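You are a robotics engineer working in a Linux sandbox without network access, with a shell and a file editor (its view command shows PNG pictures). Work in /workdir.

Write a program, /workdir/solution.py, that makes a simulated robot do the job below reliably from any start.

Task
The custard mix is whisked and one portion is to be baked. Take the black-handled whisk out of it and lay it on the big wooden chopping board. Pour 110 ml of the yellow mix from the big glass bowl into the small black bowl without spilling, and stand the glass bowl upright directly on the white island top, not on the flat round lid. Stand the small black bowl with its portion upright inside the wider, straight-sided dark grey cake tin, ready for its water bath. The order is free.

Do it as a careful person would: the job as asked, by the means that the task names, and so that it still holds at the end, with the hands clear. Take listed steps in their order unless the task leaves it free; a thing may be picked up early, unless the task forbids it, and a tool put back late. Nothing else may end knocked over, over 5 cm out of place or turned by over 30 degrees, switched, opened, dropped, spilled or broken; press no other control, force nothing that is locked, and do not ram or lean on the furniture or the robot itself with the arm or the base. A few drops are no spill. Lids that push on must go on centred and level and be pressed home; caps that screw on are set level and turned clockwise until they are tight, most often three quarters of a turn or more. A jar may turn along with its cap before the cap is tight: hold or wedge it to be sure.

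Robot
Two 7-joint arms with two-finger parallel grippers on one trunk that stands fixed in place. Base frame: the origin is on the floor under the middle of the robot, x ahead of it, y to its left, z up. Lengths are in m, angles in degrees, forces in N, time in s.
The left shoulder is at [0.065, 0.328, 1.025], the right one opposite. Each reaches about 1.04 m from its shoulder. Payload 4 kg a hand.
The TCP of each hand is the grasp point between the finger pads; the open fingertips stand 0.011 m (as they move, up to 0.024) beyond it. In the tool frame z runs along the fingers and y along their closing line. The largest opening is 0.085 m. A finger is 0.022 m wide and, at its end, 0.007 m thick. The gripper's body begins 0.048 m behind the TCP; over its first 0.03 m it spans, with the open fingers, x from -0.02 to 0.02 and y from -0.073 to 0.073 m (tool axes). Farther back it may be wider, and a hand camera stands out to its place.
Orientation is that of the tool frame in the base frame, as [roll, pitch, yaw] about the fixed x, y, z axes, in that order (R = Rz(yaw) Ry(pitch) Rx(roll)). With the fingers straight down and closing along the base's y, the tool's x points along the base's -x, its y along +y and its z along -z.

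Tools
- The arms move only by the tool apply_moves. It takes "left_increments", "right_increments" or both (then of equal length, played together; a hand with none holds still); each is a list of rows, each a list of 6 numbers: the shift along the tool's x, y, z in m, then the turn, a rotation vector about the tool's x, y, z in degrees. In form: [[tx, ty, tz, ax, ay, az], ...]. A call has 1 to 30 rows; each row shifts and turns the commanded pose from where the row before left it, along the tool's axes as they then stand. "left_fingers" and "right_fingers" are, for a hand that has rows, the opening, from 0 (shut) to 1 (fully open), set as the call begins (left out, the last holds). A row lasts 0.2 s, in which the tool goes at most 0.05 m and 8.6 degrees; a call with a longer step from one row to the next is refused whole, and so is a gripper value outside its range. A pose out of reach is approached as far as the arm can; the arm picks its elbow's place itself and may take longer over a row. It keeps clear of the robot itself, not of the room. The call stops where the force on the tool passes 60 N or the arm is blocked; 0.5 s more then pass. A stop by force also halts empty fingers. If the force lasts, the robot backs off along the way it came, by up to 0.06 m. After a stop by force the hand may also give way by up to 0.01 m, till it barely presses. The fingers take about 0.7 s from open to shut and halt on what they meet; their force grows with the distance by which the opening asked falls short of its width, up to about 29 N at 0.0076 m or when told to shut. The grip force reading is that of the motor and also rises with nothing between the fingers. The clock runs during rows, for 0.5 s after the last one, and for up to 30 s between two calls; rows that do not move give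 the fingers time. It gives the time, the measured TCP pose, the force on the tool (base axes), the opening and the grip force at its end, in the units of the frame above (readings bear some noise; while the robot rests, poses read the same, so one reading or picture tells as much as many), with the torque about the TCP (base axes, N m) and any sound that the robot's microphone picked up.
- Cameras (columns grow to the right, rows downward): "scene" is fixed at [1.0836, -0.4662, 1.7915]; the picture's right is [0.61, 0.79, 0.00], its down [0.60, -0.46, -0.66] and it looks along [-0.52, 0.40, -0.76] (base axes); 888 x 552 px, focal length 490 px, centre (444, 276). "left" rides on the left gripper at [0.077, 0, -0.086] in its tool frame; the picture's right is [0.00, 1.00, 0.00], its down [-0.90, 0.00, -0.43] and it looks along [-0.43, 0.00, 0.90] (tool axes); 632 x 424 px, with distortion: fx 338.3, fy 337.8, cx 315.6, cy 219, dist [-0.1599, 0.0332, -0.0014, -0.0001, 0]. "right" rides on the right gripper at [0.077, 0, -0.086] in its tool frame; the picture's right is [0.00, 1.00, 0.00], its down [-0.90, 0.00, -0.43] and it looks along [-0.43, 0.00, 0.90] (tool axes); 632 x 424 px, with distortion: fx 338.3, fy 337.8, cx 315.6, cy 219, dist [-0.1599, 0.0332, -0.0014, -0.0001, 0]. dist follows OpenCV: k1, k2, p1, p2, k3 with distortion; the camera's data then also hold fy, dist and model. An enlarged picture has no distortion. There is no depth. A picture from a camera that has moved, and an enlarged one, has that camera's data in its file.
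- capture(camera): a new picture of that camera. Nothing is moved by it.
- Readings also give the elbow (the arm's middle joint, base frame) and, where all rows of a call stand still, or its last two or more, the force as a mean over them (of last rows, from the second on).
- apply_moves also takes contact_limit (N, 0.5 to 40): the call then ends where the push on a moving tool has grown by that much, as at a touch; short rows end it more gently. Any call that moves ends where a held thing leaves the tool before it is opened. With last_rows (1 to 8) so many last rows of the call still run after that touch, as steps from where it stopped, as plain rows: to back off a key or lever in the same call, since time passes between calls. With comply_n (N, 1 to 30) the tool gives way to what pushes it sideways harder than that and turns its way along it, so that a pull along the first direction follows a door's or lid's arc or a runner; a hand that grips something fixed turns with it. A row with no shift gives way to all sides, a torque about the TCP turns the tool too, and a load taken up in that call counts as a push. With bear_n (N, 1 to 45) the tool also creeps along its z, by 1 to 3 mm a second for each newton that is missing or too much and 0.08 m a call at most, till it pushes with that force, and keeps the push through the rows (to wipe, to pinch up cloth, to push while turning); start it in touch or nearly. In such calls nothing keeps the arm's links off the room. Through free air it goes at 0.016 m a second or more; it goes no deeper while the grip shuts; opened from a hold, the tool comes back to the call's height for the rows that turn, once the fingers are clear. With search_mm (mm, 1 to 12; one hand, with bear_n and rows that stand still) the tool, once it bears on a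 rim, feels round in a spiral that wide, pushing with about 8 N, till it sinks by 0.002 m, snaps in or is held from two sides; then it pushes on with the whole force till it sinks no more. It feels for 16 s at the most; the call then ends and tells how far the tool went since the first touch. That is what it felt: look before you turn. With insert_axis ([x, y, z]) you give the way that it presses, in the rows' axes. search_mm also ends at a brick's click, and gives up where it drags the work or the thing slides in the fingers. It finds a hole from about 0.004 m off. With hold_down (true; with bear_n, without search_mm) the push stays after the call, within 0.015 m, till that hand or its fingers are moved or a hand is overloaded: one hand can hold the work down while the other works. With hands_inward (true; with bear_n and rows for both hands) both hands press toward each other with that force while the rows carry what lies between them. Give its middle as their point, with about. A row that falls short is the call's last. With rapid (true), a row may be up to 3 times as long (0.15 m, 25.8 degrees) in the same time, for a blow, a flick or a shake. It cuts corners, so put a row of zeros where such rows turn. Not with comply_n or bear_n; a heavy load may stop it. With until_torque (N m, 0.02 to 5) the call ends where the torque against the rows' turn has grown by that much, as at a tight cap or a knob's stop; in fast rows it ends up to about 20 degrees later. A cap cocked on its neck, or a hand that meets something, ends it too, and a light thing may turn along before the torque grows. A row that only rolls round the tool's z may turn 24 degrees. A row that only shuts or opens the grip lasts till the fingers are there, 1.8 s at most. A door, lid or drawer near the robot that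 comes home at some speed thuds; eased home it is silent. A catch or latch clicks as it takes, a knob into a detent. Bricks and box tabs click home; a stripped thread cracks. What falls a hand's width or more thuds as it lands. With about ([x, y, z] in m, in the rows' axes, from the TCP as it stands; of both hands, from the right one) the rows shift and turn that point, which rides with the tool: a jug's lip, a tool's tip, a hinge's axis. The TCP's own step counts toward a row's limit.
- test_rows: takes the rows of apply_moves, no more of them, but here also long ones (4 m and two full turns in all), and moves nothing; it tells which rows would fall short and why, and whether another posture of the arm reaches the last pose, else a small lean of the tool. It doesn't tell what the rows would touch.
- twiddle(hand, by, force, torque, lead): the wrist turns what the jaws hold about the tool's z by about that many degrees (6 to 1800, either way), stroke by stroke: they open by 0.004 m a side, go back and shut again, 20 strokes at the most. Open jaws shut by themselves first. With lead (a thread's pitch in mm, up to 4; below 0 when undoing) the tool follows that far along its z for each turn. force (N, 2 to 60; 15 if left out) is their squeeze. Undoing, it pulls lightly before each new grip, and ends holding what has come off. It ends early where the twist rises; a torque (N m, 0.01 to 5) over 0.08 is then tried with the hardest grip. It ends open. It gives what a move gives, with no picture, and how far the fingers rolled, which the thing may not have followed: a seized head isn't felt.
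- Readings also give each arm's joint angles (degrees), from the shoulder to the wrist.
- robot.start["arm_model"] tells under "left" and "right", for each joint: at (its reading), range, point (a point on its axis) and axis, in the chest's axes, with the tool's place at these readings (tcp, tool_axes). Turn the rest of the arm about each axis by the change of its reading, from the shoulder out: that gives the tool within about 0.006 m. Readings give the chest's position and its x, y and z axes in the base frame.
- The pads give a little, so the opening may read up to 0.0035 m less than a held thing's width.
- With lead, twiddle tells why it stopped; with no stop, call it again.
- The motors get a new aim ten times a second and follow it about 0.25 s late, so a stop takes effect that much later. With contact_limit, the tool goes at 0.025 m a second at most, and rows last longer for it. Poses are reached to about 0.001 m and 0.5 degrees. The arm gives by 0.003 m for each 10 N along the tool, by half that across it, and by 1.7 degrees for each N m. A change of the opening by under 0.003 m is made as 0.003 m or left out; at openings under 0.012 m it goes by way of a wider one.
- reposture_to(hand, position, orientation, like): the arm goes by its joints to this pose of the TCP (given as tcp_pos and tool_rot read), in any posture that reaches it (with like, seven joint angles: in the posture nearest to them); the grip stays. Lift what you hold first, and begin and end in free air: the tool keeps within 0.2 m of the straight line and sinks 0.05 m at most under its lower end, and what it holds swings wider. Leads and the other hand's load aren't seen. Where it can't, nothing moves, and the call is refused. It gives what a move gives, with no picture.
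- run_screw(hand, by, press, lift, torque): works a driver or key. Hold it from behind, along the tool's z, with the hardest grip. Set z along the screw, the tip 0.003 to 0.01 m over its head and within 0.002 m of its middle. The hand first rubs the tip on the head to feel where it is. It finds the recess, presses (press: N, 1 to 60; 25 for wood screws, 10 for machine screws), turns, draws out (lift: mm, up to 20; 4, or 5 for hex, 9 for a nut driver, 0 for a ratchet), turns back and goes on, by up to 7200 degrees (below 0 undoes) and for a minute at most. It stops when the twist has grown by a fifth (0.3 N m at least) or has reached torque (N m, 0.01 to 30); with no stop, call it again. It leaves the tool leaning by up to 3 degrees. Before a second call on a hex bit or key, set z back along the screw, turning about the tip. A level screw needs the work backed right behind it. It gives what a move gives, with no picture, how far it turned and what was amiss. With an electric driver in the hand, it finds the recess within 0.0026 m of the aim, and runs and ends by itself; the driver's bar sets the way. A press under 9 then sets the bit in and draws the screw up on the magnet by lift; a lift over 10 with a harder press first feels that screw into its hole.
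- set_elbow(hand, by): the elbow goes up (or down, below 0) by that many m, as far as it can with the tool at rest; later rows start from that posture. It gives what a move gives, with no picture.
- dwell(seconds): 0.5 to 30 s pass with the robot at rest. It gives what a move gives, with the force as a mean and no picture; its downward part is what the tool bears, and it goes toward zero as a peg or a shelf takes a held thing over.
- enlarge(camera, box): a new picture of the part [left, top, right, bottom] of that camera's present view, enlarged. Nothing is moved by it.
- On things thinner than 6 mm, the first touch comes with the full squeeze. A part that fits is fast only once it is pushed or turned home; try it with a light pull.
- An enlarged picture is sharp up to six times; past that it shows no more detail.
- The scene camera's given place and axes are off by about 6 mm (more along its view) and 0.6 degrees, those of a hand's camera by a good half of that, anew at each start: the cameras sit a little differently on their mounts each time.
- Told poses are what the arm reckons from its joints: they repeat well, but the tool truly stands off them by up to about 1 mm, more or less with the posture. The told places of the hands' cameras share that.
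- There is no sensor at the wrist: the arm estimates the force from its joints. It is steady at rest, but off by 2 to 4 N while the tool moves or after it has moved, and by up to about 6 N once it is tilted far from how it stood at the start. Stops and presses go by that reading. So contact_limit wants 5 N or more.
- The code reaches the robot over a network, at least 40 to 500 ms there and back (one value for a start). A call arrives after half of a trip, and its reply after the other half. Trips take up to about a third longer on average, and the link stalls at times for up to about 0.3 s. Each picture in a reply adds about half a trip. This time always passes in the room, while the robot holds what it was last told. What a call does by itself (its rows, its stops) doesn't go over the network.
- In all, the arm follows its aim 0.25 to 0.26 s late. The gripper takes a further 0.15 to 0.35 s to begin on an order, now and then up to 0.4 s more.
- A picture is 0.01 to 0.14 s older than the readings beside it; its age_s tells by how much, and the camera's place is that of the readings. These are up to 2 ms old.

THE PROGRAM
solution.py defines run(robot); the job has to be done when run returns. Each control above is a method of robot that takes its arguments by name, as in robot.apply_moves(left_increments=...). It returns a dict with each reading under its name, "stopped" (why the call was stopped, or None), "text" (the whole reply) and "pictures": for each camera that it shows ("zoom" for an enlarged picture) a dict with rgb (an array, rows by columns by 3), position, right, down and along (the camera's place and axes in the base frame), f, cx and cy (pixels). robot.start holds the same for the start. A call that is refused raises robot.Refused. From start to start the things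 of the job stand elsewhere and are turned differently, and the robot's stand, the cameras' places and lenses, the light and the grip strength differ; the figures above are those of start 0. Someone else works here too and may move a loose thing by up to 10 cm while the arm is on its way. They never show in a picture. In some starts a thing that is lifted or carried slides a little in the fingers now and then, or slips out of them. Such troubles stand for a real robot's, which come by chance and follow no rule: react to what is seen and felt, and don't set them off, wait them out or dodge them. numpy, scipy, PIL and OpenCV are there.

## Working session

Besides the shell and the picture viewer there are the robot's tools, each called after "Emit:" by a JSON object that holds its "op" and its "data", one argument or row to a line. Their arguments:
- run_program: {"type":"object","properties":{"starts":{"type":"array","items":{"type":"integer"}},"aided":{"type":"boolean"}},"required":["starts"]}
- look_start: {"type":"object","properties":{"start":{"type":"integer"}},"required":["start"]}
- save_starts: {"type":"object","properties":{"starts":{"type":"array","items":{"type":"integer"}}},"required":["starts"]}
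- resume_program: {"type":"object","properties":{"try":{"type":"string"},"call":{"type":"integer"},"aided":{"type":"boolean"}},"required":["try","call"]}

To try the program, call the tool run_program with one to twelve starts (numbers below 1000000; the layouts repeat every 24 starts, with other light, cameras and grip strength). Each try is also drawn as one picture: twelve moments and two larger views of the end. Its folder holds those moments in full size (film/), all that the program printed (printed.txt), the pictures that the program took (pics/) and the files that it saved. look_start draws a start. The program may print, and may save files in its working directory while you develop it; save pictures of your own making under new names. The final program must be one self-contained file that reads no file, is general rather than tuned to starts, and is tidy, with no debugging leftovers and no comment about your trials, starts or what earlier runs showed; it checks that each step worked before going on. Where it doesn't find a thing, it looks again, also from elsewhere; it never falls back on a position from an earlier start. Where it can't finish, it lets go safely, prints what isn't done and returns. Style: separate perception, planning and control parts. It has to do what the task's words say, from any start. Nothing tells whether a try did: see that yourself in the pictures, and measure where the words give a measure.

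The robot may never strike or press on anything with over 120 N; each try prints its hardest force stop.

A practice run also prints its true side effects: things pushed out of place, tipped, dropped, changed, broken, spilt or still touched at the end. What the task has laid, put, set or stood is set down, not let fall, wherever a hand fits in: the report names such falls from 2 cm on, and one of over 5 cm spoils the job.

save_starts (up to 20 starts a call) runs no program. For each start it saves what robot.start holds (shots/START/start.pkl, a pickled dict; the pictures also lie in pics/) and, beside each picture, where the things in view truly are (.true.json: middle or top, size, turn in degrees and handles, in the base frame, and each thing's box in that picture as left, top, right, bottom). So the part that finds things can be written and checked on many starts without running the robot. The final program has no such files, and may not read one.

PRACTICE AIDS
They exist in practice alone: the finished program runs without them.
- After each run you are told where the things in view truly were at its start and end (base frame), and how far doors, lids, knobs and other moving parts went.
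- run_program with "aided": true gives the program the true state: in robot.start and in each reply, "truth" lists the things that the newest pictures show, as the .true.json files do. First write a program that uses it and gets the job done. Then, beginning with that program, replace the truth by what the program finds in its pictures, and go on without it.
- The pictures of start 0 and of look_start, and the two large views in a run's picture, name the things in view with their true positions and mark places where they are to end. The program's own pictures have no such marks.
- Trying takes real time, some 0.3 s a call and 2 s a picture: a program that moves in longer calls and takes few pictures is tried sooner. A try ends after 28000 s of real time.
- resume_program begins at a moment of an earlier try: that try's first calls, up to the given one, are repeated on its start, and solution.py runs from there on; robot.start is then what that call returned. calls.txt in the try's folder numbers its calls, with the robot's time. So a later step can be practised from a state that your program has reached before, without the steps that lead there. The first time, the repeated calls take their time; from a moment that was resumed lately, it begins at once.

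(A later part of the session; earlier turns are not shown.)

```bash
cd /workdir; sed -n 1,330p src/3_control.py
```

```text
# ======================================================================================
# Control: moving the robot and checking each step
# ======================================================================================


class Body:
    """The robot's hands and cameras, with the pose last asked of each hand."""

    def __init__(self, robot):
        self.robot, self.state = robot, robot.start
        self.computed, self.pictures, self.trips = process_time(), 0, [0.2]
        self.arms = {hand: Arm(robot.start, hand) for hand in HANDS}
        self.aim = {hand: self.tool(hand) for hand in HANDS}
        self.first_tools = dict(self.aim)
        self.first_views = {camera: self.view_of(camera, picture)
                            for camera, picture in robot.start["pictures"].items()}

    @property
    def trip(self):
        """How long a call takes there and back."""
        return float(np.median(self.trips))

    @property
    def time(self):
        """The robot's time now, reckoned on from its last reading."""
        return self.state["time_s"] + process_time() - self.computed + self.trip * (0.5 + 1.5 * self.pictures)

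    def note(self, state, lasted=None):
        """Keep a call's readings; one that lasted a known time also tells how long the network takes."""
        if lasted is not None:
            lost = state["time_s"] - self.state["time_s"] - lasted - (process_time() - self.computed)
            self.trips.append(max(0.04, lost / (1.0 + 1.5 * self.pictures)))
        self.state, self.computed, self.pictures = state, process_time(), 0

    def tool(self, hand):
        axes = Rotation.from_euler("xyz", self.state[f"{hand}_tool_rot"], degrees=True).as_matrix()
        return pose_of(self.state[f"{hand}_tcp_pos"], axes)

    def width(self, hand):
        return self.state[f"{hand}_grip_width"]

    def view_of(self, camera, picture, covers=()):
        fingers = finger_corners(self.tool(camera), self.width(camera)) if camera in HANDS else []
        return View(picture, [*fingers, *covers])

    def view(self, camera, covers=(), box=None):
        """A new picture, or an enlarged part of one."""
        reply = self.robot.capture(camera=camera) if box is None else self.robot.enlarge(camera=camera, box=box)
        self.pictures += 1
        return self.view_of(camera, reply["pictures"][camera if box is None else "zoom"], covers)

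    def box_around(self, hand, points):
        """The part of a hand camera's picture in which these points now lie."""
        view = self.first_views[hand]
        pixels = view.project(carried(self.first_tools[hand] @ np.linalg.inv(self.tool(hand)), points))
        low = np.clip(pixels.min(0), 0, view.size - 60)
        high = np.clip(pixels.max(0), low + 60, view.size)
        return [int(value) for value in (*low, *high)]

    def play(self, paths, opening=None, **options):
        """Run the hands through lists of poses, a row for each; returns why they stopped short, or None."""
        count = max(len(path) for path in paths.values())
        for first in range(0, count, 30):
            call = dict(options)
            for hand, path in paths.items():
                poses = [self.aim[hand], *(path[min(k, len(path) - 1)] for k in range(first, min(count, first + 30)))]
                steps = [np.linalg.inv(a) @ b for a, b in zip(poses, poses[1:])]
                call[f"{hand}_increments"] = [[*step[:3, 3].tolist(), *turn_vector(step[:3, :3]).tolist()]
                                              for step in steps]
                if opening is not None:
                    call[f"{hand}_fingers"] = opening
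                self.aim[hand] = poses[-1]
            self.note(self.robot.apply_moves(**call), None if options else 0.2 * (len(poses) - 1) + 0.5)
            gaps = np.array([pose_gap(self.aim[hand], self.tool(hand)) for hand in paths])
            reason = self.state["stopped"] or ("a pose was out of reach" if np.any(gaps > [0.012, 6.0]) else None)
            if reason:
                self.aim.update({hand: self.tool(hand) for hand in paths})
                return reason
        return None

    def move(self, goals, stride=0.04, **options):
        """Move the hands straight to their goals; returns why they stopped short, or None."""
        return self.play({hand: straight(self.aim[hand], goal, stride) for hand, goal in goals.items()}, **options)

    def travel(self, goals, opening=None):
        """Bring empty hands to their goals over everything on the island; tells whether they arrived."""
        self.aim.update({hand: self.tool(hand) for hand in goals})
        return not self.play({hand: overhead(self.aim[hand], goal) for hand, goal in goals.items()}, opening)

    def set_fingers(self, hands, opening):
        self.play({hand: [self.aim[hand]] * 5 for hand in hands}, opening)

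    def wait(self, seconds):
        self.note(self.robot.dwell(seconds=seconds))

    def stand_by(self, hands=HANDS):
        """Bring empty hands to their stations, by their joints if the posture is not the one planned with."""
        for hand in hands:
            arm, goal = self.arms[hand], station(self.arms[hand])
            posture = np.degrees(arm.solve(goal))
            turned = np.abs(posture - self.state[f"{hand}_joint angles"])[[0, 6]].max() > 100.0
            if turned or not self.travel({hand: goal}):
                here = self.tool(hand)
                self.travel({hand: pose_of([goal[0, 3], goal[1, 3], max(here[2, 3], goal[2, 3])], here[:3, :3])})
                angles = Rotation.from_matrix(goal[:3, :3]).as_euler("xyz", degrees=True)
                self.note(self.robot.reposture_to(hand=hand, position=goal[:3, 3].tolist(),
                                                  orientation=angles.tolist(), like=posture.tolist()))
                self.aim[hand] = self.tool(hand)

    def look(self, hand, target):
        """A view down at a point from an empty hand; None if the hand can't get there."""
        pose = viewpoint(self.arms[hand], target)
        return self.view(hand) if pose is not None and self.travel({hand: pose}, 0.0) else None


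class Hold:
    """A bowl that one hand or both pinch by its rim."""

    def __init__(self, body, vessel, hands, rim):
        self.body, self.vessel, self.hands = body, vessel, list(hands)
        self.origin = rim
        self.grips = {}
        self.assume(rim)

    def assume(self, rim):
        """Take this for the present pose of the rim."""
        self.grips = {hand: np.linalg.inv(rim) @ self.body.aim[hand] for hand in self.hands}

    @property
    def rim(self):
        hand = self.hands[0]
        return self.body.aim[hand] @ np.linalg.inv(self.grips[hand])

    @property
    def heading(self):
        return azimuth_of(self.rim[:3, 0])

    def view(self, hand, box=None):
        """A view past the held bowl."""
        return self.body.view(hand, [hull_of(self.vessel, self.rim)], box)

    def follow(self, rims, **options):
        return self.body.play({hand: [rim @ grip for rim in rims] for hand, grip in self.grips.items()}, **options)

    def carry(self, goal):
        reason = self.follow(eased(self.rim, goal))
        if reason:
            raise Trouble(f"the {self.vessel.name} could not be carried on: {reason}")

    def hover(self, place, heading):
        """Carry the bowl upright to high above a place."""
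        self.carry(rim_frame(self.vessel, np.append(place[:2], CARRY), heading))

    def lift(self):
        """Raise the bowl from where it is to the height at which it is carried."""
        self.hover(self.rim[:3, 3], self.heading)

    def lower(self, foot, heading):
        """Lower the bowl until it stands; tells whether that was at the height of the foot point."""
        self.hover(foot, heading)
        self.carry(rim_frame(self.vessel, foot + (0.08 if self.vessel is BLACK else 0.025) * UP, heading))
        near, under = (rim_frame(self.vessel, foot + rise * UP, heading) for rise in (0.012, -0.02))
        for _ in range(2):
            quick = straight(self.rim, near, 0.005) if self.rim[2, 3] > near[2, 3] else []
            slow = straight(quick[-1] if quick else self.rim, under, 0.002)
            touched = self.follow(quick + slow, contact_limit=3.0 + 3.0 * len(self.hands))
            height = self.rim[2, 3] - rim_of(self.vessel)[1] - foot[2]
            if height < 0.012:
                return bool(touched)
        return False

    def release(self):
        rim = self.rim
        self.body.set_fingers(self.hands, PINCHES[self.vessel.name].opening)
        self.body.move({hand: off_the_rim(self.vessel, rim, grip) for hand, grip in self.grips.items()}, 0.01)


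class GlassHold(Hold):
    """The glass bowl between both hands, whose cameras tell how it sags or slides in the fingers."""

    def __init__(self, body, rim):
        super().__init__(body, GLASS, HANDS, rim)
        seen, agreeing = fit_held_glass({hand: body.view(hand) for hand in HANDS}, rim)
        self.seen_to_true = np.linalg.inv(seen) @ rim if agreeing > 0.25 else np.eye(4)

    def inspect(self):
        """Look how the bowl lies in the hands; returns the volume of custard in it, or None."""
        if min(self.body.width(hand) for hand in HANDS) < 0.002:
            raise Trouble("the glass bowl has slipped from a hand")
        views = {hand: self.body.view(hand) for hand in HANDS}
        seen, agreeing = fit_held_glass(views, self.rim @ np.linalg.inv(self.seen_to_true))
        if agreeing < 0.25:
            return None
        self.assume(seen @ self.seen_to_true)
        return custard_in_glass(views, seen, self.rim)


class Pour:
    """Tips the held glass bowl over the black bowl until the portion is in it."""

    def __init__(self, hold, bowl, poured):
        self.body, self.hold = hold.body, hold
        self.bowl, self.poured = bowl, poured
        self.heading, self.tilt, self.fill = hold.heading, 0.0, None
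        self.looks = 0

    def pose(self, tilt):
        return pouring_pose(self.bowl, self.heading, tilt)

    def line_up(self):
        """Bring the lip over the black bowl, tipped to a little short of pouring."""
        self.fill = self.hold.inspect()
        if self.fill is None:
            raise Trouble("the custard in the glass bowl can't be made out")
        for _ in range(4):
            self.heading = pouring_heading(self.body.arms, self.bowl, brimming_tilt(self.fill - PORTION - 80.0))
            if self.heading is None:
                raise Trouble("the black bowl stands out of reach for pouring")
            self.tilt = brimming_tilt(self.fill) - 9.0
            self.hold.carry(shifted(self.pose(self.tilt), 0.01 * UP))
            self.fill = self.hold.inspect() or self.fill
            feet = [find_dark_vessel(self.hold.view(hand), BLACK, self.bowl) for hand in HANDS]
            feet = [foot for foot in feet if foot is not None]
            if not feet or level_distance(feet[0], feet[-1]) > 0.025:
                break
            expected, self.bowl = self.bowl, np.mean(feet, axis=0)
            if level_distance(expected, self.bowl) < 0.02:
                self.tilt = brimming_tilt(self.fill) - 3.0
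                self.hold.carry(self.pose(self.tilt))
                return
        raise Trouble("the black bowl is not under the lip")

    def sight(self, flow):
        """Read the level, through each hand's camera in turn; None if the black bowl is not where it was."""
        for _ in HANDS:
            self.looks += 1
            hand = HANDS[self.looks % 2]
            view = self.hold.view(hand, self.body.box_around(hand, hull_of(BLACK, rim_frame(BLACK, self.bowl), 0.02)))
            taken = self.body.time - self.body.trip - view.age
            sighting = custard_in_black_bowl(view, self.bowl)
            if sighting and level_distance(sighting.foot, self.bowl) < 0.018:
                flow.saw(taken, sighting)
                return sighting
        return None

    def tip(self, flow, tilt, rows):
        path = [self.pose(angle) for angle in np.linspace(self.tilt, tilt, rows + 1)[1:]]
        reason = self.hold.follow(path)
        self.tilt = tilt
        reached = self.body.state["time_s"] - 0.25
        flow.tipped(reached - 0.2 * rows, reached, tilt)
        return reason

    def stream(self, flow):
        """Pour until the portion is about to be reached; tells whether all went as planned."""
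        deadline, cycle = self.body.time + 45.0, 0.6
        while self.body.time < deadline:
            begun = self.body.time
            if self.sight(flow) is None:
                return False
            cycle = 0.5 * (cycle + min(self.body.time - begun, 1.2))
            poured, rate, _, _ = flow.estimate(self.body.time + cycle + 0.45)
            if poured + 0.5 * cycle * rate > PORTION - 1.0:
                return True
            tilt = min(flow.wanted_tilt(self.body.time + 2.0 * cycle + 0.8), self.tilt + 2.0, 60.0)
            if abs(tilt - self.tilt) > 0.15 and poured + (2.0 * cycle + 0.9) * rate < PORTION:
                if self.tip(flow, tilt, 2 if tilt - self.tilt < 1.0 else 4):
                    return False
        return False

    def run(self):
        """Pour, let the level settle and top up if need be."""
        self.line_up()
        flow = Flow(self.fill, self.poured, self.body.time, self.tilt)
        for _ in range(3):
            steady = self.stream(flow)
            self.tip(flow, self.tilt - 5.0, 3)
            self.body.wait(1.0)
            volumes = [sighting.volume for sighting in (self.sight(flow) for _ in HANDS) if sighting and sighting.volume]
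            self.poured = float(np.mean(volumes)) if volumes else flow.estimate(self.body.time)[0]
            if self.poured > PORTION - 5.0:
                return
            if not steady:
                raise Trouble("the pour was broken off")


class Job:
    """The steps of the job, and where the things were last seen."""

    def __init__(self, robot):
        self.body = Body(robot)
        self.finders = {GLASS.name: find_glass,
                        BLACK.name: lambda view, *where: find_dark_vessel(view, BLACK, *where),
                        TIN.name: lambda view, *where: find_dark_vessel(view, TIN, *where)}
        views = self.body.first_views
        self.places = {}
        for name, find in self.finders.items():
            cameras = ("left", "right", "scene") if name == BLACK.name else ("scene", "left", "right")
            self.places[name] = next((foot for foot in (find(views[camera]) for camera in cameras)
                                      if foot is not None), None)
        self.board = find_board(views["scene"])
        self.lid, self.poured = None, 0.0

    # ---- finding things ----

    def search(self, what, guess, find):
        """Look for a thing where it is expected, then over the island with one hand and the other."""
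        hands = HANDS if guess is None or guess[1] > 0.1 else HANDS[::-1]
        for hand, other in (hands, hands[::-1]):
            self.body.stand_by([other])
            expected = [] if guess is None else [np.append(guess[:2], TOP + 0.05)]
            for target in expected + survey_points(self.body.arms[hand]):
                view = self.body.look(hand, target)
                found = None if view is None else find(view, target, 0.18)
                if found is not None:
                    return found
        raise Trouble(f"the {what} was not found")

    def locate(self, vessel):
        self.places[vessel.name] = self.search(vessel.name, self.places[vessel.name], self.finders[vessel.name])
        return self.places[vessel.name]

    def locate_whisk(self, hand, targets):
        """Middle and direction of the whisk's handle, looked for from two sides at one point after the other."""
        for target in targets:
            views = [self.body.look(hand, target + [0.0, side, 0.0]) for side in (-0.06, 0.06)]
            whisk = None if None in views else find_whisk(views, target[2])
            if whisk is not None:
                return whisk
```

```bash
cd /workdir; sed -n 330,600p src/3_control.py; cat dev/wrap.py dev/build.sh dev/pt.py dev/sh.py dev/t16.py
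```

```text
                return whisk
        raise Trouble("the whisk was not found")

    # ---- the whisk ----

    def take_whisk(self, hand, handle, axis):
        """Grip the handle; returns the hand's pose, or None if the handle was not caught."""
        grip = whisk_grip(self.body.arms[hand], handle, axis)
        if grip is None:
            raise Trouble("the whisk lies out of reach")
        above = shifted(grip, 0.055 * UP)
        if not self.body.travel({hand: above}, 0.75) or not handle_is_at(self.body.view(hand), handle, axis):
            return None
        self.body.move({hand: grip}, 0.01, contact_limit=8.0)
        if self.body.aim[hand][2, 3] < grip[2, 3] + 0.008:
            self.body.set_fingers([hand], 0.0)
            if self.holds_whisk(hand):
                return self.body.aim[hand]
            self.body.set_fingers([hand], 0.75)
        self.body.move({hand: above})
        return None

    def holds_whisk(self, hand):
        return 0.012 < self.body.width(hand) < 0.04

    def lay_whisk(self, hand, grip, axis):
        """Lift the gripped whisk, let it drain and lay it on the board; ends early if it slips out."""
        body = self.body
        axes = with_wires_raised(grip, axis)
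        goal = whisk_lay(body.arms[hand], axes, axis, self.board)
        if goal is None:
            body.set_fingers([hand], 0.75)
            raise Trouble("the board lies out of reach")
        raised = pose_of(np.append(grip[:2, 3], TRAVEL - 0.02), axes)
        draining = blend(grip, raised, 0.6)
        lift = straight(grip, draining, 0.012, 4.0) + [draining] * 12 + straight(draining, raised, 0.012, 4.0)
        if body.play({hand: lift}) or not self.holds_whisk(hand):
            return
        for _ in range(3):
            if body.move({hand: shifted(goal, (TRAVEL - 0.02 - goal[2, 3]) * UP)}, 0.03):
                break
            board = find_board(body.view(hand), self.board[:3, 3], 0.12)
            if board is None or level_distance(board[:3, 3], self.board[:3, 3]) < 0.035:
                break
            goal, self.board = shifted(goal, board[:3, 3] - self.board[:3, 3]), board
        if not self.holds_whisk(hand):
            return
        body.move({hand: pose_of(np.append(body.aim[hand][:2, 3], goal[2, 3] + 0.025), goal[:3, :3])}, 0.02)
        body.move({hand: shifted(body.aim[hand], -0.04 * UP)}, 0.003, contact_limit=6.0)
        body.set_fingers([hand], 0.6)
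        body.move({hand: body.aim[hand] @ pose_of([0.0, 0.0, -0.07])}, 0.02)

    def move_whisk(self):
        self.body.stand_by()
        self.board = self.search("chopping board", None if self.board is None else self.board[:3, 3], find_board)
        hand = "left" if self.board[1, 3] > 0.0 else "right"
        glass = self.places[GLASS.name]
        glass = self.locate(GLASS) if glass is None else glass
        targets = [glass + 0.16 * radial(azimuth) + 0.12 * UP for azimuth in (180.0, 120.0, 240.0, 60.0, 300.0, 0.0)]
        targets += [point + 0.02 * UP for point in survey_points(self.body.arms[hand])]
        last = []
        for _ in range(7):
            handle, axis = self.locate_whisk(hand, last + targets)
            if lies_on(self.board, handle, axis):
                return
            grip = self.take_whisk(hand, handle, axis)
            if grip is not None:
                self.lay_whisk(hand, grip, axis)
                last = [np.append(self.body.tool(hand)[:2, 3], BOARD_TOP + 0.015)]
        raise Trouble("the whisk could not be laid on the board")

    # ---- the bowls ----

    def pinch(self, vessel, heading, grips):
        """Shut the fingers on a standing bowl's rim; returns the rim's pose, or None if it was not caught."""
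        body, foot = self.body, self.places[vessel.name]
        opening = PINCHES[vessel.name].opening

        def above(rim):
            return {hand: off_the_rim(vessel, rim, grip) for hand, grip in grips.items()}

        for _ in range(3):
            if not body.travel(above(rim_frame(vessel, foot, heading)), opening):
                return None
            feet = [self.finders[vessel.name](body.view(hand), foot, 0.13) for hand in grips]
            feet = [seen for seen in feet if seen is not None]
            if not feet or level_distance(feet[0], feet[-1]) > 0.025:
                return None
            expected, foot = foot, np.mean(feet, axis=0)
            self.places[vessel.name] = foot
            if level_distance(expected, foot) < 0.012:
                break
        else:
            return None
        rim = rim_frame(vessel, foot, heading)
        body.move(above(rim))
        if not body.move({hand: rim @ grip for hand, grip in grips.items()}, 0.01, contact_limit=8.0):
            body.set_fingers(grips, 0.0)
            if all(PINCHES[vessel.name].thinnest <= body.width(hand) < 0.014 for hand in grips):
                return rim
            body.set_fingers(grips, opening)
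        body.move(above(rim), 0.01)
        return None

    def take_glass(self):
        for _ in range(4):
            heading = glass_heading(self.body.arms, self.locate(GLASS))
            if heading is None:
                raise Trouble("the glass bowl stands out of reach")
            rim = self.pinch(GLASS, heading, GLASS_GRIPS)
            if rim is not None:
                self.lid = self.places[GLASS.name] if self.lid is None else self.lid
                return GlassHold(self.body, rim)
        raise Trouble("the glass bowl could not be taken")

    def stand_glass(self, hold):
        """Stand the held glass bowl on a free part of the island top, or else back where it was."""
        home = np.append(hold.origin[:2, 3], TOP)
        keep_off = [(self.lid, LID_RADIUS + GLASS.outside[0, 0] + 0.018),
                    *((self.places[vessel.name], rim_of(vessel)[0] + 0.165) for vessel in (BLACK, TIN))]
        hold.lift()
        hold.hover(home, azimuth_of(hold.origin[:3, 0]))
        hold.inspect()
        places, clearance = clearance_map([hold.view(camera) for camera in ("scene", *HANDS)])
        spots = free_spots(places, clearance - 0.065, self.board, keep_off, home)
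        if level_distance(home, self.lid) > keep_off[0][1]:
            spots = chain([home], spots)
        for spot in islice((spot for spot in spots if glass_heading(self.body.arms, spot) is not None), 3):
            if hold.lower(spot, glass_heading(self.body.arms, spot)):
                self.places[GLASS.name] = spot
                return
            hold.lift()
        hold.lower(home, azimuth_of(hold.origin[:3, 0]))
        self.places[GLASS.name] = home

    def move_black_bowl(self, goal, find_goal=None):
        """Stand the black bowl on a foot point, which find_goal may correct from a view on the way."""
        for attempt in range(4):
            start = self.locate(BLACK)
            neighbours = [(vessel, self.places[vessel.name]) for vessel in (GLASS, TIN)]
            ways = list(islice(black_bowl_ways(self.body.arms, start, goal, neighbours), attempt + 1))
            if not ways:
                raise Trouble("the black bowl stands out of reach")
            grips, (first, last) = ways[-1]
            self.body.stand_by([hand for hand in HANDS if hand not in grips])
            rim = self.pinch(BLACK, first, grips)
            if rim is None:
                continue
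            hold = Hold(self.body, BLACK, grips, rim)
            try:
                for _ in range(3):
                    hold.lift()
                    if find_goal:
                        hold.hover(goal - 0.17 * radial(last), last)
                        seen = find_goal(hold.view(hold.hands[0]), goal)
                        goal = goal if seen is None else seen
                    if hold.lower(goal, last):
                        self.places[BLACK.name] = goal
                        return
                hold.lift()
                hold.lower(start, first)
            finally:
                hold.release()
        raise Trouble("the black bowl could not be moved")

    def make_room_to_pour(self):
        """Move the black bowl if the two hands could not pour into it where it stands."""
        def handy(foot):
            return pouring_heading(self.body.arms, foot, 40.0) is not None

        bowl = self.locate(BLACK)
        if handy(bowl):
            return
        places, clearance = clearance_map([self.body.view(camera) for camera in ("scene", *HANDS)], bowl)
        keep_off = [(self.places[GLASS.name], LID_RADIUS + 0.07), (self.places[TIN.name], rim_of(TIN)[0] + 0.08)]
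        spot = next(filter(handy, free_spots(places, clearance - 0.05, self.board, keep_off, bowl)), None)
        if spot is None:
            raise Trouble("there is no place to pour")
        self.move_black_bowl(spot)

    def pour_portion(self):
        trouble = None
        for _ in range(3):
            self.locate(TIN)
            self.make_room_to_pour()
            hold = self.take_glass()
            pour = Pour(hold, self.places[BLACK.name], self.poured)
            try:
                hold.lift()
                pour.run()
                trouble = None
            except Trouble as caught:
                trouble = caught
            self.poured, self.places[BLACK.name] = pour.poured, pour.bowl
            try:
                self.stand_glass(hold)
            finally:
                hold.release()
            if trouble is None:
                break
        if trouble:
            raise trouble
        if self.poured > PORTION + 10.0:
            raise Trouble(f"about {self.poured:.0f} ml went in")

    def check_glass(self):
        """See that the glass bowl stands clear of the lid, and move it if it does not."""
        for _ in range(2):
            foot = self.locate(GLASS)
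            if self.lid is not None and level_distance(foot, self.lid) > LID_RADIUS + GLASS.outside[0, 0]:
                return
            hold = self.take_glass()
            try:
                self.stand_glass(hold)
            finally:
                hold.release()
        raise Trouble("no free place was found for it")

    def stand_in_tin(self):
        def floor_of(foot):
            return None if foot is None else foot + TIN.inside[0, 1] * UP

        for _ in range(3):
            self.move_black_bowl(floor_of(self.locate(TIN)),
                                 lambda view, near: floor_of(find_dark_vessel(view, TIN, near)))
            if self.search(TIN.name, self.places[BLACK.name], portion_in_tin):
                return
        raise Trouble("the black bowl is not in the tin")


def run(robot):
    job = Job(robot)
    steps = [("the whisk is not on the board", job.move_whisk),
             ("the portion is not poured", job.pour_portion),
             ("the glass bowl does not stand on the island top", job.check_glass),
             ("the black bowl does not stand in the cake tin", job.stand_in_tin)]
    for index, (_, step) in enumerate(steps):
        try:
            step()
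        except (Trouble, robot.Refused) as trouble:
            print(f"Stopped: {trouble}.")
            print("Not done:", "; ".join(undone for undone, _ in steps[index:]))
            break
    job.body.stand_by()

# ---------------- dev wrapper ----------------
import pickle as _pk, time as _tm, traceback as _tb
np.set_printoptions(suppress=True, precision=3, linewidth=200)
_S = {'n': 0, 'truth': {}, 'meta': {}}
def _f(x):
    if isinstance(x, np.ndarray):
        if x.shape == (4, 4): return 'P%s r%s' % (x[:3, 3].round(4), turn_vector(x[:3, :3]).round(1))
        return str(x.round(4)) if x.size < 10 else 'arr'
    if isinstance(x, (tuple, list)): return '(' + ', '.join(_f(v) for v in x) + ')'
    if isinstance(x, float): return '%.3f' % x
    return str(x)[:80]
class _Proxy:
    def __init__(s, r): s.r = r; s.start = r.start; s.Refused = r.Refused; s.note(r.start)
    def note(s, r):
        for t in r.get('truth') or []:
            key = t['name'] + ('' if 'centre' in t else '_top'); v = (t.get('centre', t.get('top')), t.get('tilt'), t.get('handles'))
            if _S['truth'].get(key) != v and t['name'] in ('whisk', 'glass mixing bowl', 'black bowl', 'cake tin', 'chopping board', 'bowl lid'): print('      TRUTH', key, *[a for a in v if a is not None])
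            _S['truth'][key] = v
    def __getattr__(s, name):
        def call(**k):
            r = getattr(s.r, name)(**k); _S['n'] += 1
            ex = [l for l in r['text'].split('\n') if l and not l.startswith(('left_', 'right_', 'time_s', 'chest', 'left joints', 'right joints'))]
            if name in ('capture', 'enlarge'):
                p = list(r['pictures'].values())[0]
                print('%3d        %s %s %s' % (_S['n'], name, k['camera'], k.get('box', '')), (list(r), r['text']) if _S['n'] < 8 else '')
                _pk.dump(({**p, 'rgb': cv2.imencode('.png', p['rgb'])[1] if _KEEP else None}, r.get('truth'), _S['state']), open('v%03d.pkl' % _S['n'], 'wb'))
            else:
                _S['state'] = r
                hs = [h for h in HANDS if h + '_increments' in k or k.get('hand') == h]
                print('%3d %6.1f %s' % (_S['n'], r['time_s'], name[:6]), *['%s n%d %s F%s w%.4f J%s' % (h[0], len(k.get(h + '_increments', [])), r[h + '_tcp_pos'], [round(v) for v in r[h + '_contact_force']], r[h + '_grip_width'], [round(v) for v in r[h + '_joint angles']]) for h in hs], ex or '', ('STOP ' + r['stopped']) if r['stopped'] else '')
            s.note(r); return r
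        return call
def _log(name, owner=None):
    g = globals(); fn = getattr(owner, name) if owner else g[name]
    def w(*a, **k):
        t = _tm.process_time(); out = fn(*a, **k)
        print('      %s%s -> %s [%.2fs]' % (name, ' ' + a[1].name if len(a) > 1 and isinstance(a[1], Vessel) else '', _f(out), _tm.process_time() - t)); return out
    if owner: setattr(owner, name, w)
    else: g[name] = w
for _n in ('spot_dark_vessel', 'fit_dark_rim', 'spot_custard', 'fit_standing_glass', 'fit_held_glass', 'custard_in_glass', 'custard_in_black_bowl', 'find_board', 'find_whisk', 'handle_is_at', 'lies_on', 'pouring_heading', 'glass_heading', 'portion_in_tin'): _log(_n)
_log('lower', Hold); _log('estimate', Flow); _log('wanted_tilt', Flow)
_KEEP = True
_log('pouring_heading') if 0 else None
_run = run
def run(robot):
    if _DRY:
        def dry(self):
            global brimming_tilt
            old = brimming_tilt; brimming_tilt = lambda v: old(v) - 5
            try: self.line_up()
            finally: brimming_tilt = old
            flow = Flow(self.fill, 0, self.body.time, self.tilt); self.sight(flow); self.sight(flow); self.poured = 110
        Pour.run = dry
        g = globals(); g['portion_in_tin'] = lambda *a: True
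    import contextlib
    with open('log.txt', 'w', buffering=1) as fh, contextlib.redirect_stdout(fh):
        try: _run(_Proxy(robot))
        except Exception: print(_tb.format_exc())
    print(''.join([l for l in open('log.txt') if l.startswith(('Stopped', 'Not done', 'Traceback', 'RESULT')) or 'Error' in l]))
#!/bin/bash
# build.sh final | wet | dry
cd /workdir
cat src/0_head.py src/1_perception.py src/2_planning.py src/3_control.py > solution.py
if [ "$1" != final ]; then echo "_DRY = $([ "$1" = dry ] && echo True || echo False)" >> solution.py; cat dev/wrap.py >> solution.py; [ -n "$2" ] && cat "$2" >> solution.py; fi
python3 -c "import solution" && wc -l solution.py; rm -rf __pycache__
import pickle,json,time,sys,glob
exec(open('src/0_head.py').read());exec(open('src/1_perception.py').read())
np.set_printoptions(suppress=True,precision=1,linewidth=170)
def tool(s,h): return pose_of(s[h+'_tcp_pos'],Rotation.from_euler('xyz',s[h+'_tool_rot'],degrees=True).as_matrix())
def hv(p,s,h): return View(p,finger_corners(tool(s,h),s[h+'_grip_width']))
def err(a,b): return 'none' if a is None else str(((np.array(a)[:2]-np.array(b)[:2])*1e3).round().astype(int))
def lv(run,n):
    p,t,s=pickle.load(open(f'runs/{run}/v{n:03d}.pkl','rb'));p['rgb']=cv2.imdecode(p['rgb'],1);return p,{x['name']:x for x in t or [] if 'centre' in x},s
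def draw(a,v,pts,col=(255,0,0)):
    for u in v.project(pts):
        if abs(u).max()<5000: cv2.circle(a,(int(round(u[0]*8)),int(round(u[1]*8))),8,col,-1,cv2.LINE_AA,3)
def sheet(ims,cols,H=330,out='dev/m.png'):
    ims=[cv2.resize(i,(int(i.shape[1]*H/i.shape[0]),H),interpolation=cv2.INTER_AREA) for i in ims];W=max(i.shape[1] for i in ims)
    ims=[np.pad(i,((0,0),(0,W-i.shape[1]),(0,0))) for i in ims]
    while len(ims)%cols: ims.append(np.zeros_like(ims[0]))
    cv2.imwrite(out,np.vstack([np.hstack(ims[k:k+cols]) for k in range(0,len(ims),cols)])[...,::-1])
def lab(a,t): a=a.copy();cv2.putText(a,str(t),(5,22),0,.8,(255,0,0),2);return a
exec(open('dev/pt.py').read())
sheet([lab(lv(sys.argv[1],int(n))[0]['rgb'],n) for n in sys.argv[4:]],int(sys.argv[2]),int(sys.argv[3]))
exec(open('dev/pt.py').read());exec(open('src/2_planning.py').read())
np.set_printoptions(precision=1)
def mm(x): return (np.asarray(x)*1e3).round(1)
for i in range(12):
    s=pickle.load(open(f'shots/{i}/start.pkl','rb'));T={x['name']:x.get('centre') for x in json.load(open(f'shots/{i}/pics/000_scene.true.json'))['things']};g=np.array(T['glass mixing bowl'])
    o=[]
    for c in('scene','left','right'):
        v=View(s['pictures'][c]) if c=='scene' else hv(s['pictures'][c],s,c)
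        p,sc=spot_custard(v,area_around(g,.15),.087);r,su=fit_glass_rim([(v,np.arange(0,360,4.))],rim_frame(GLASS,np.append(p[:2],.913)),(.03,.03,0,0,0))
        o.append(f'{c} {sc:.2f} {err(p,g)} {su:.2f} {err(r[:3,3],g)}')
    print(i,*o,sep=' | ')
ims=[]
for run,pre,held in(('009_start0',37,(42,45,48)),('009_start6',37,(42,45,48,54)),('009_start6',75,(80,83,86,96))):
    V={};R={};off={}
    for k,h in enumerate(HANDS):
        p,T,s=lv(run,pre+k);V[h]=hv(p,s,h);g=np.array(T['glass mixing bowl']['centre']);true=pose_of(g+[0,0,.0445])
        R[h],su=fit_glass_rim([(V[h],FRONT_ARCS[h])],pose_of(true[:3,3]+[.008,-.006,0]),(.022,.022,.01,0,0))
        print(run,h,mm(R[h][:3,3]-true[:3,3]),'%.2f'%su)
    m=np.append((R['left'][:2,3]+R['right'][:2,3])/2,true[2,3])
    for h in HANDS: off[h]=tool(s,h)[:3,:3].T@(m-R[h][:3,3])
    for n in held:
        for k,h in enumerate(HANDS):
            p,T,s=lv(run,n+k);V[h]=hv(p,s,h);V[h].origin=V[h].origin+tool(s,h)[:3,:3]@off[h]
        nom=blend(*[tool(s,h)@np.linalg.inv(GLASS_GRIPS[h]) for h in HANDS],.5)
        t0=time.time();r,su=fit_glass_rim([(V[h],FRONT_ARCS[h]) for h in HANDS],nom@pose_of([0,0,-.004],turn([0,2,0])),(.009,.004,.009,5,7));t0=time.time()-t0
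        t=T['glass mixing bowl'];rel=np.linalg.inv(nom)@r
        print('  ',n,'in hand',mm(rel[:3,3]),turn_vector(rel[:3,:3]),'err',mm(carried(r,[0,0,-.0445])-t['centre']),'tilt %.1f'%tilt_of(r),t['tilt'],'sup %.2f'%su,'vol',custard_in_glass(V,r,r),'%.2fs'%t0)
        if run[-1]=='6' and pre==37:
          for h in HANDS:
            a=V[h].rgb.astype(np.uint8).copy();draw(a,V[h],carried(r,BEAD[0]*radial(FRONT_ARCS[h])+BEAD[1]*UP));draw(a,V[h],carried(r,shore_points(V[h],V[h].yellow,GLASS,r,np.arange(-50,50,2.),.25)),(0,0,255));ims.append(a)
sheet(ims,4,300)
```

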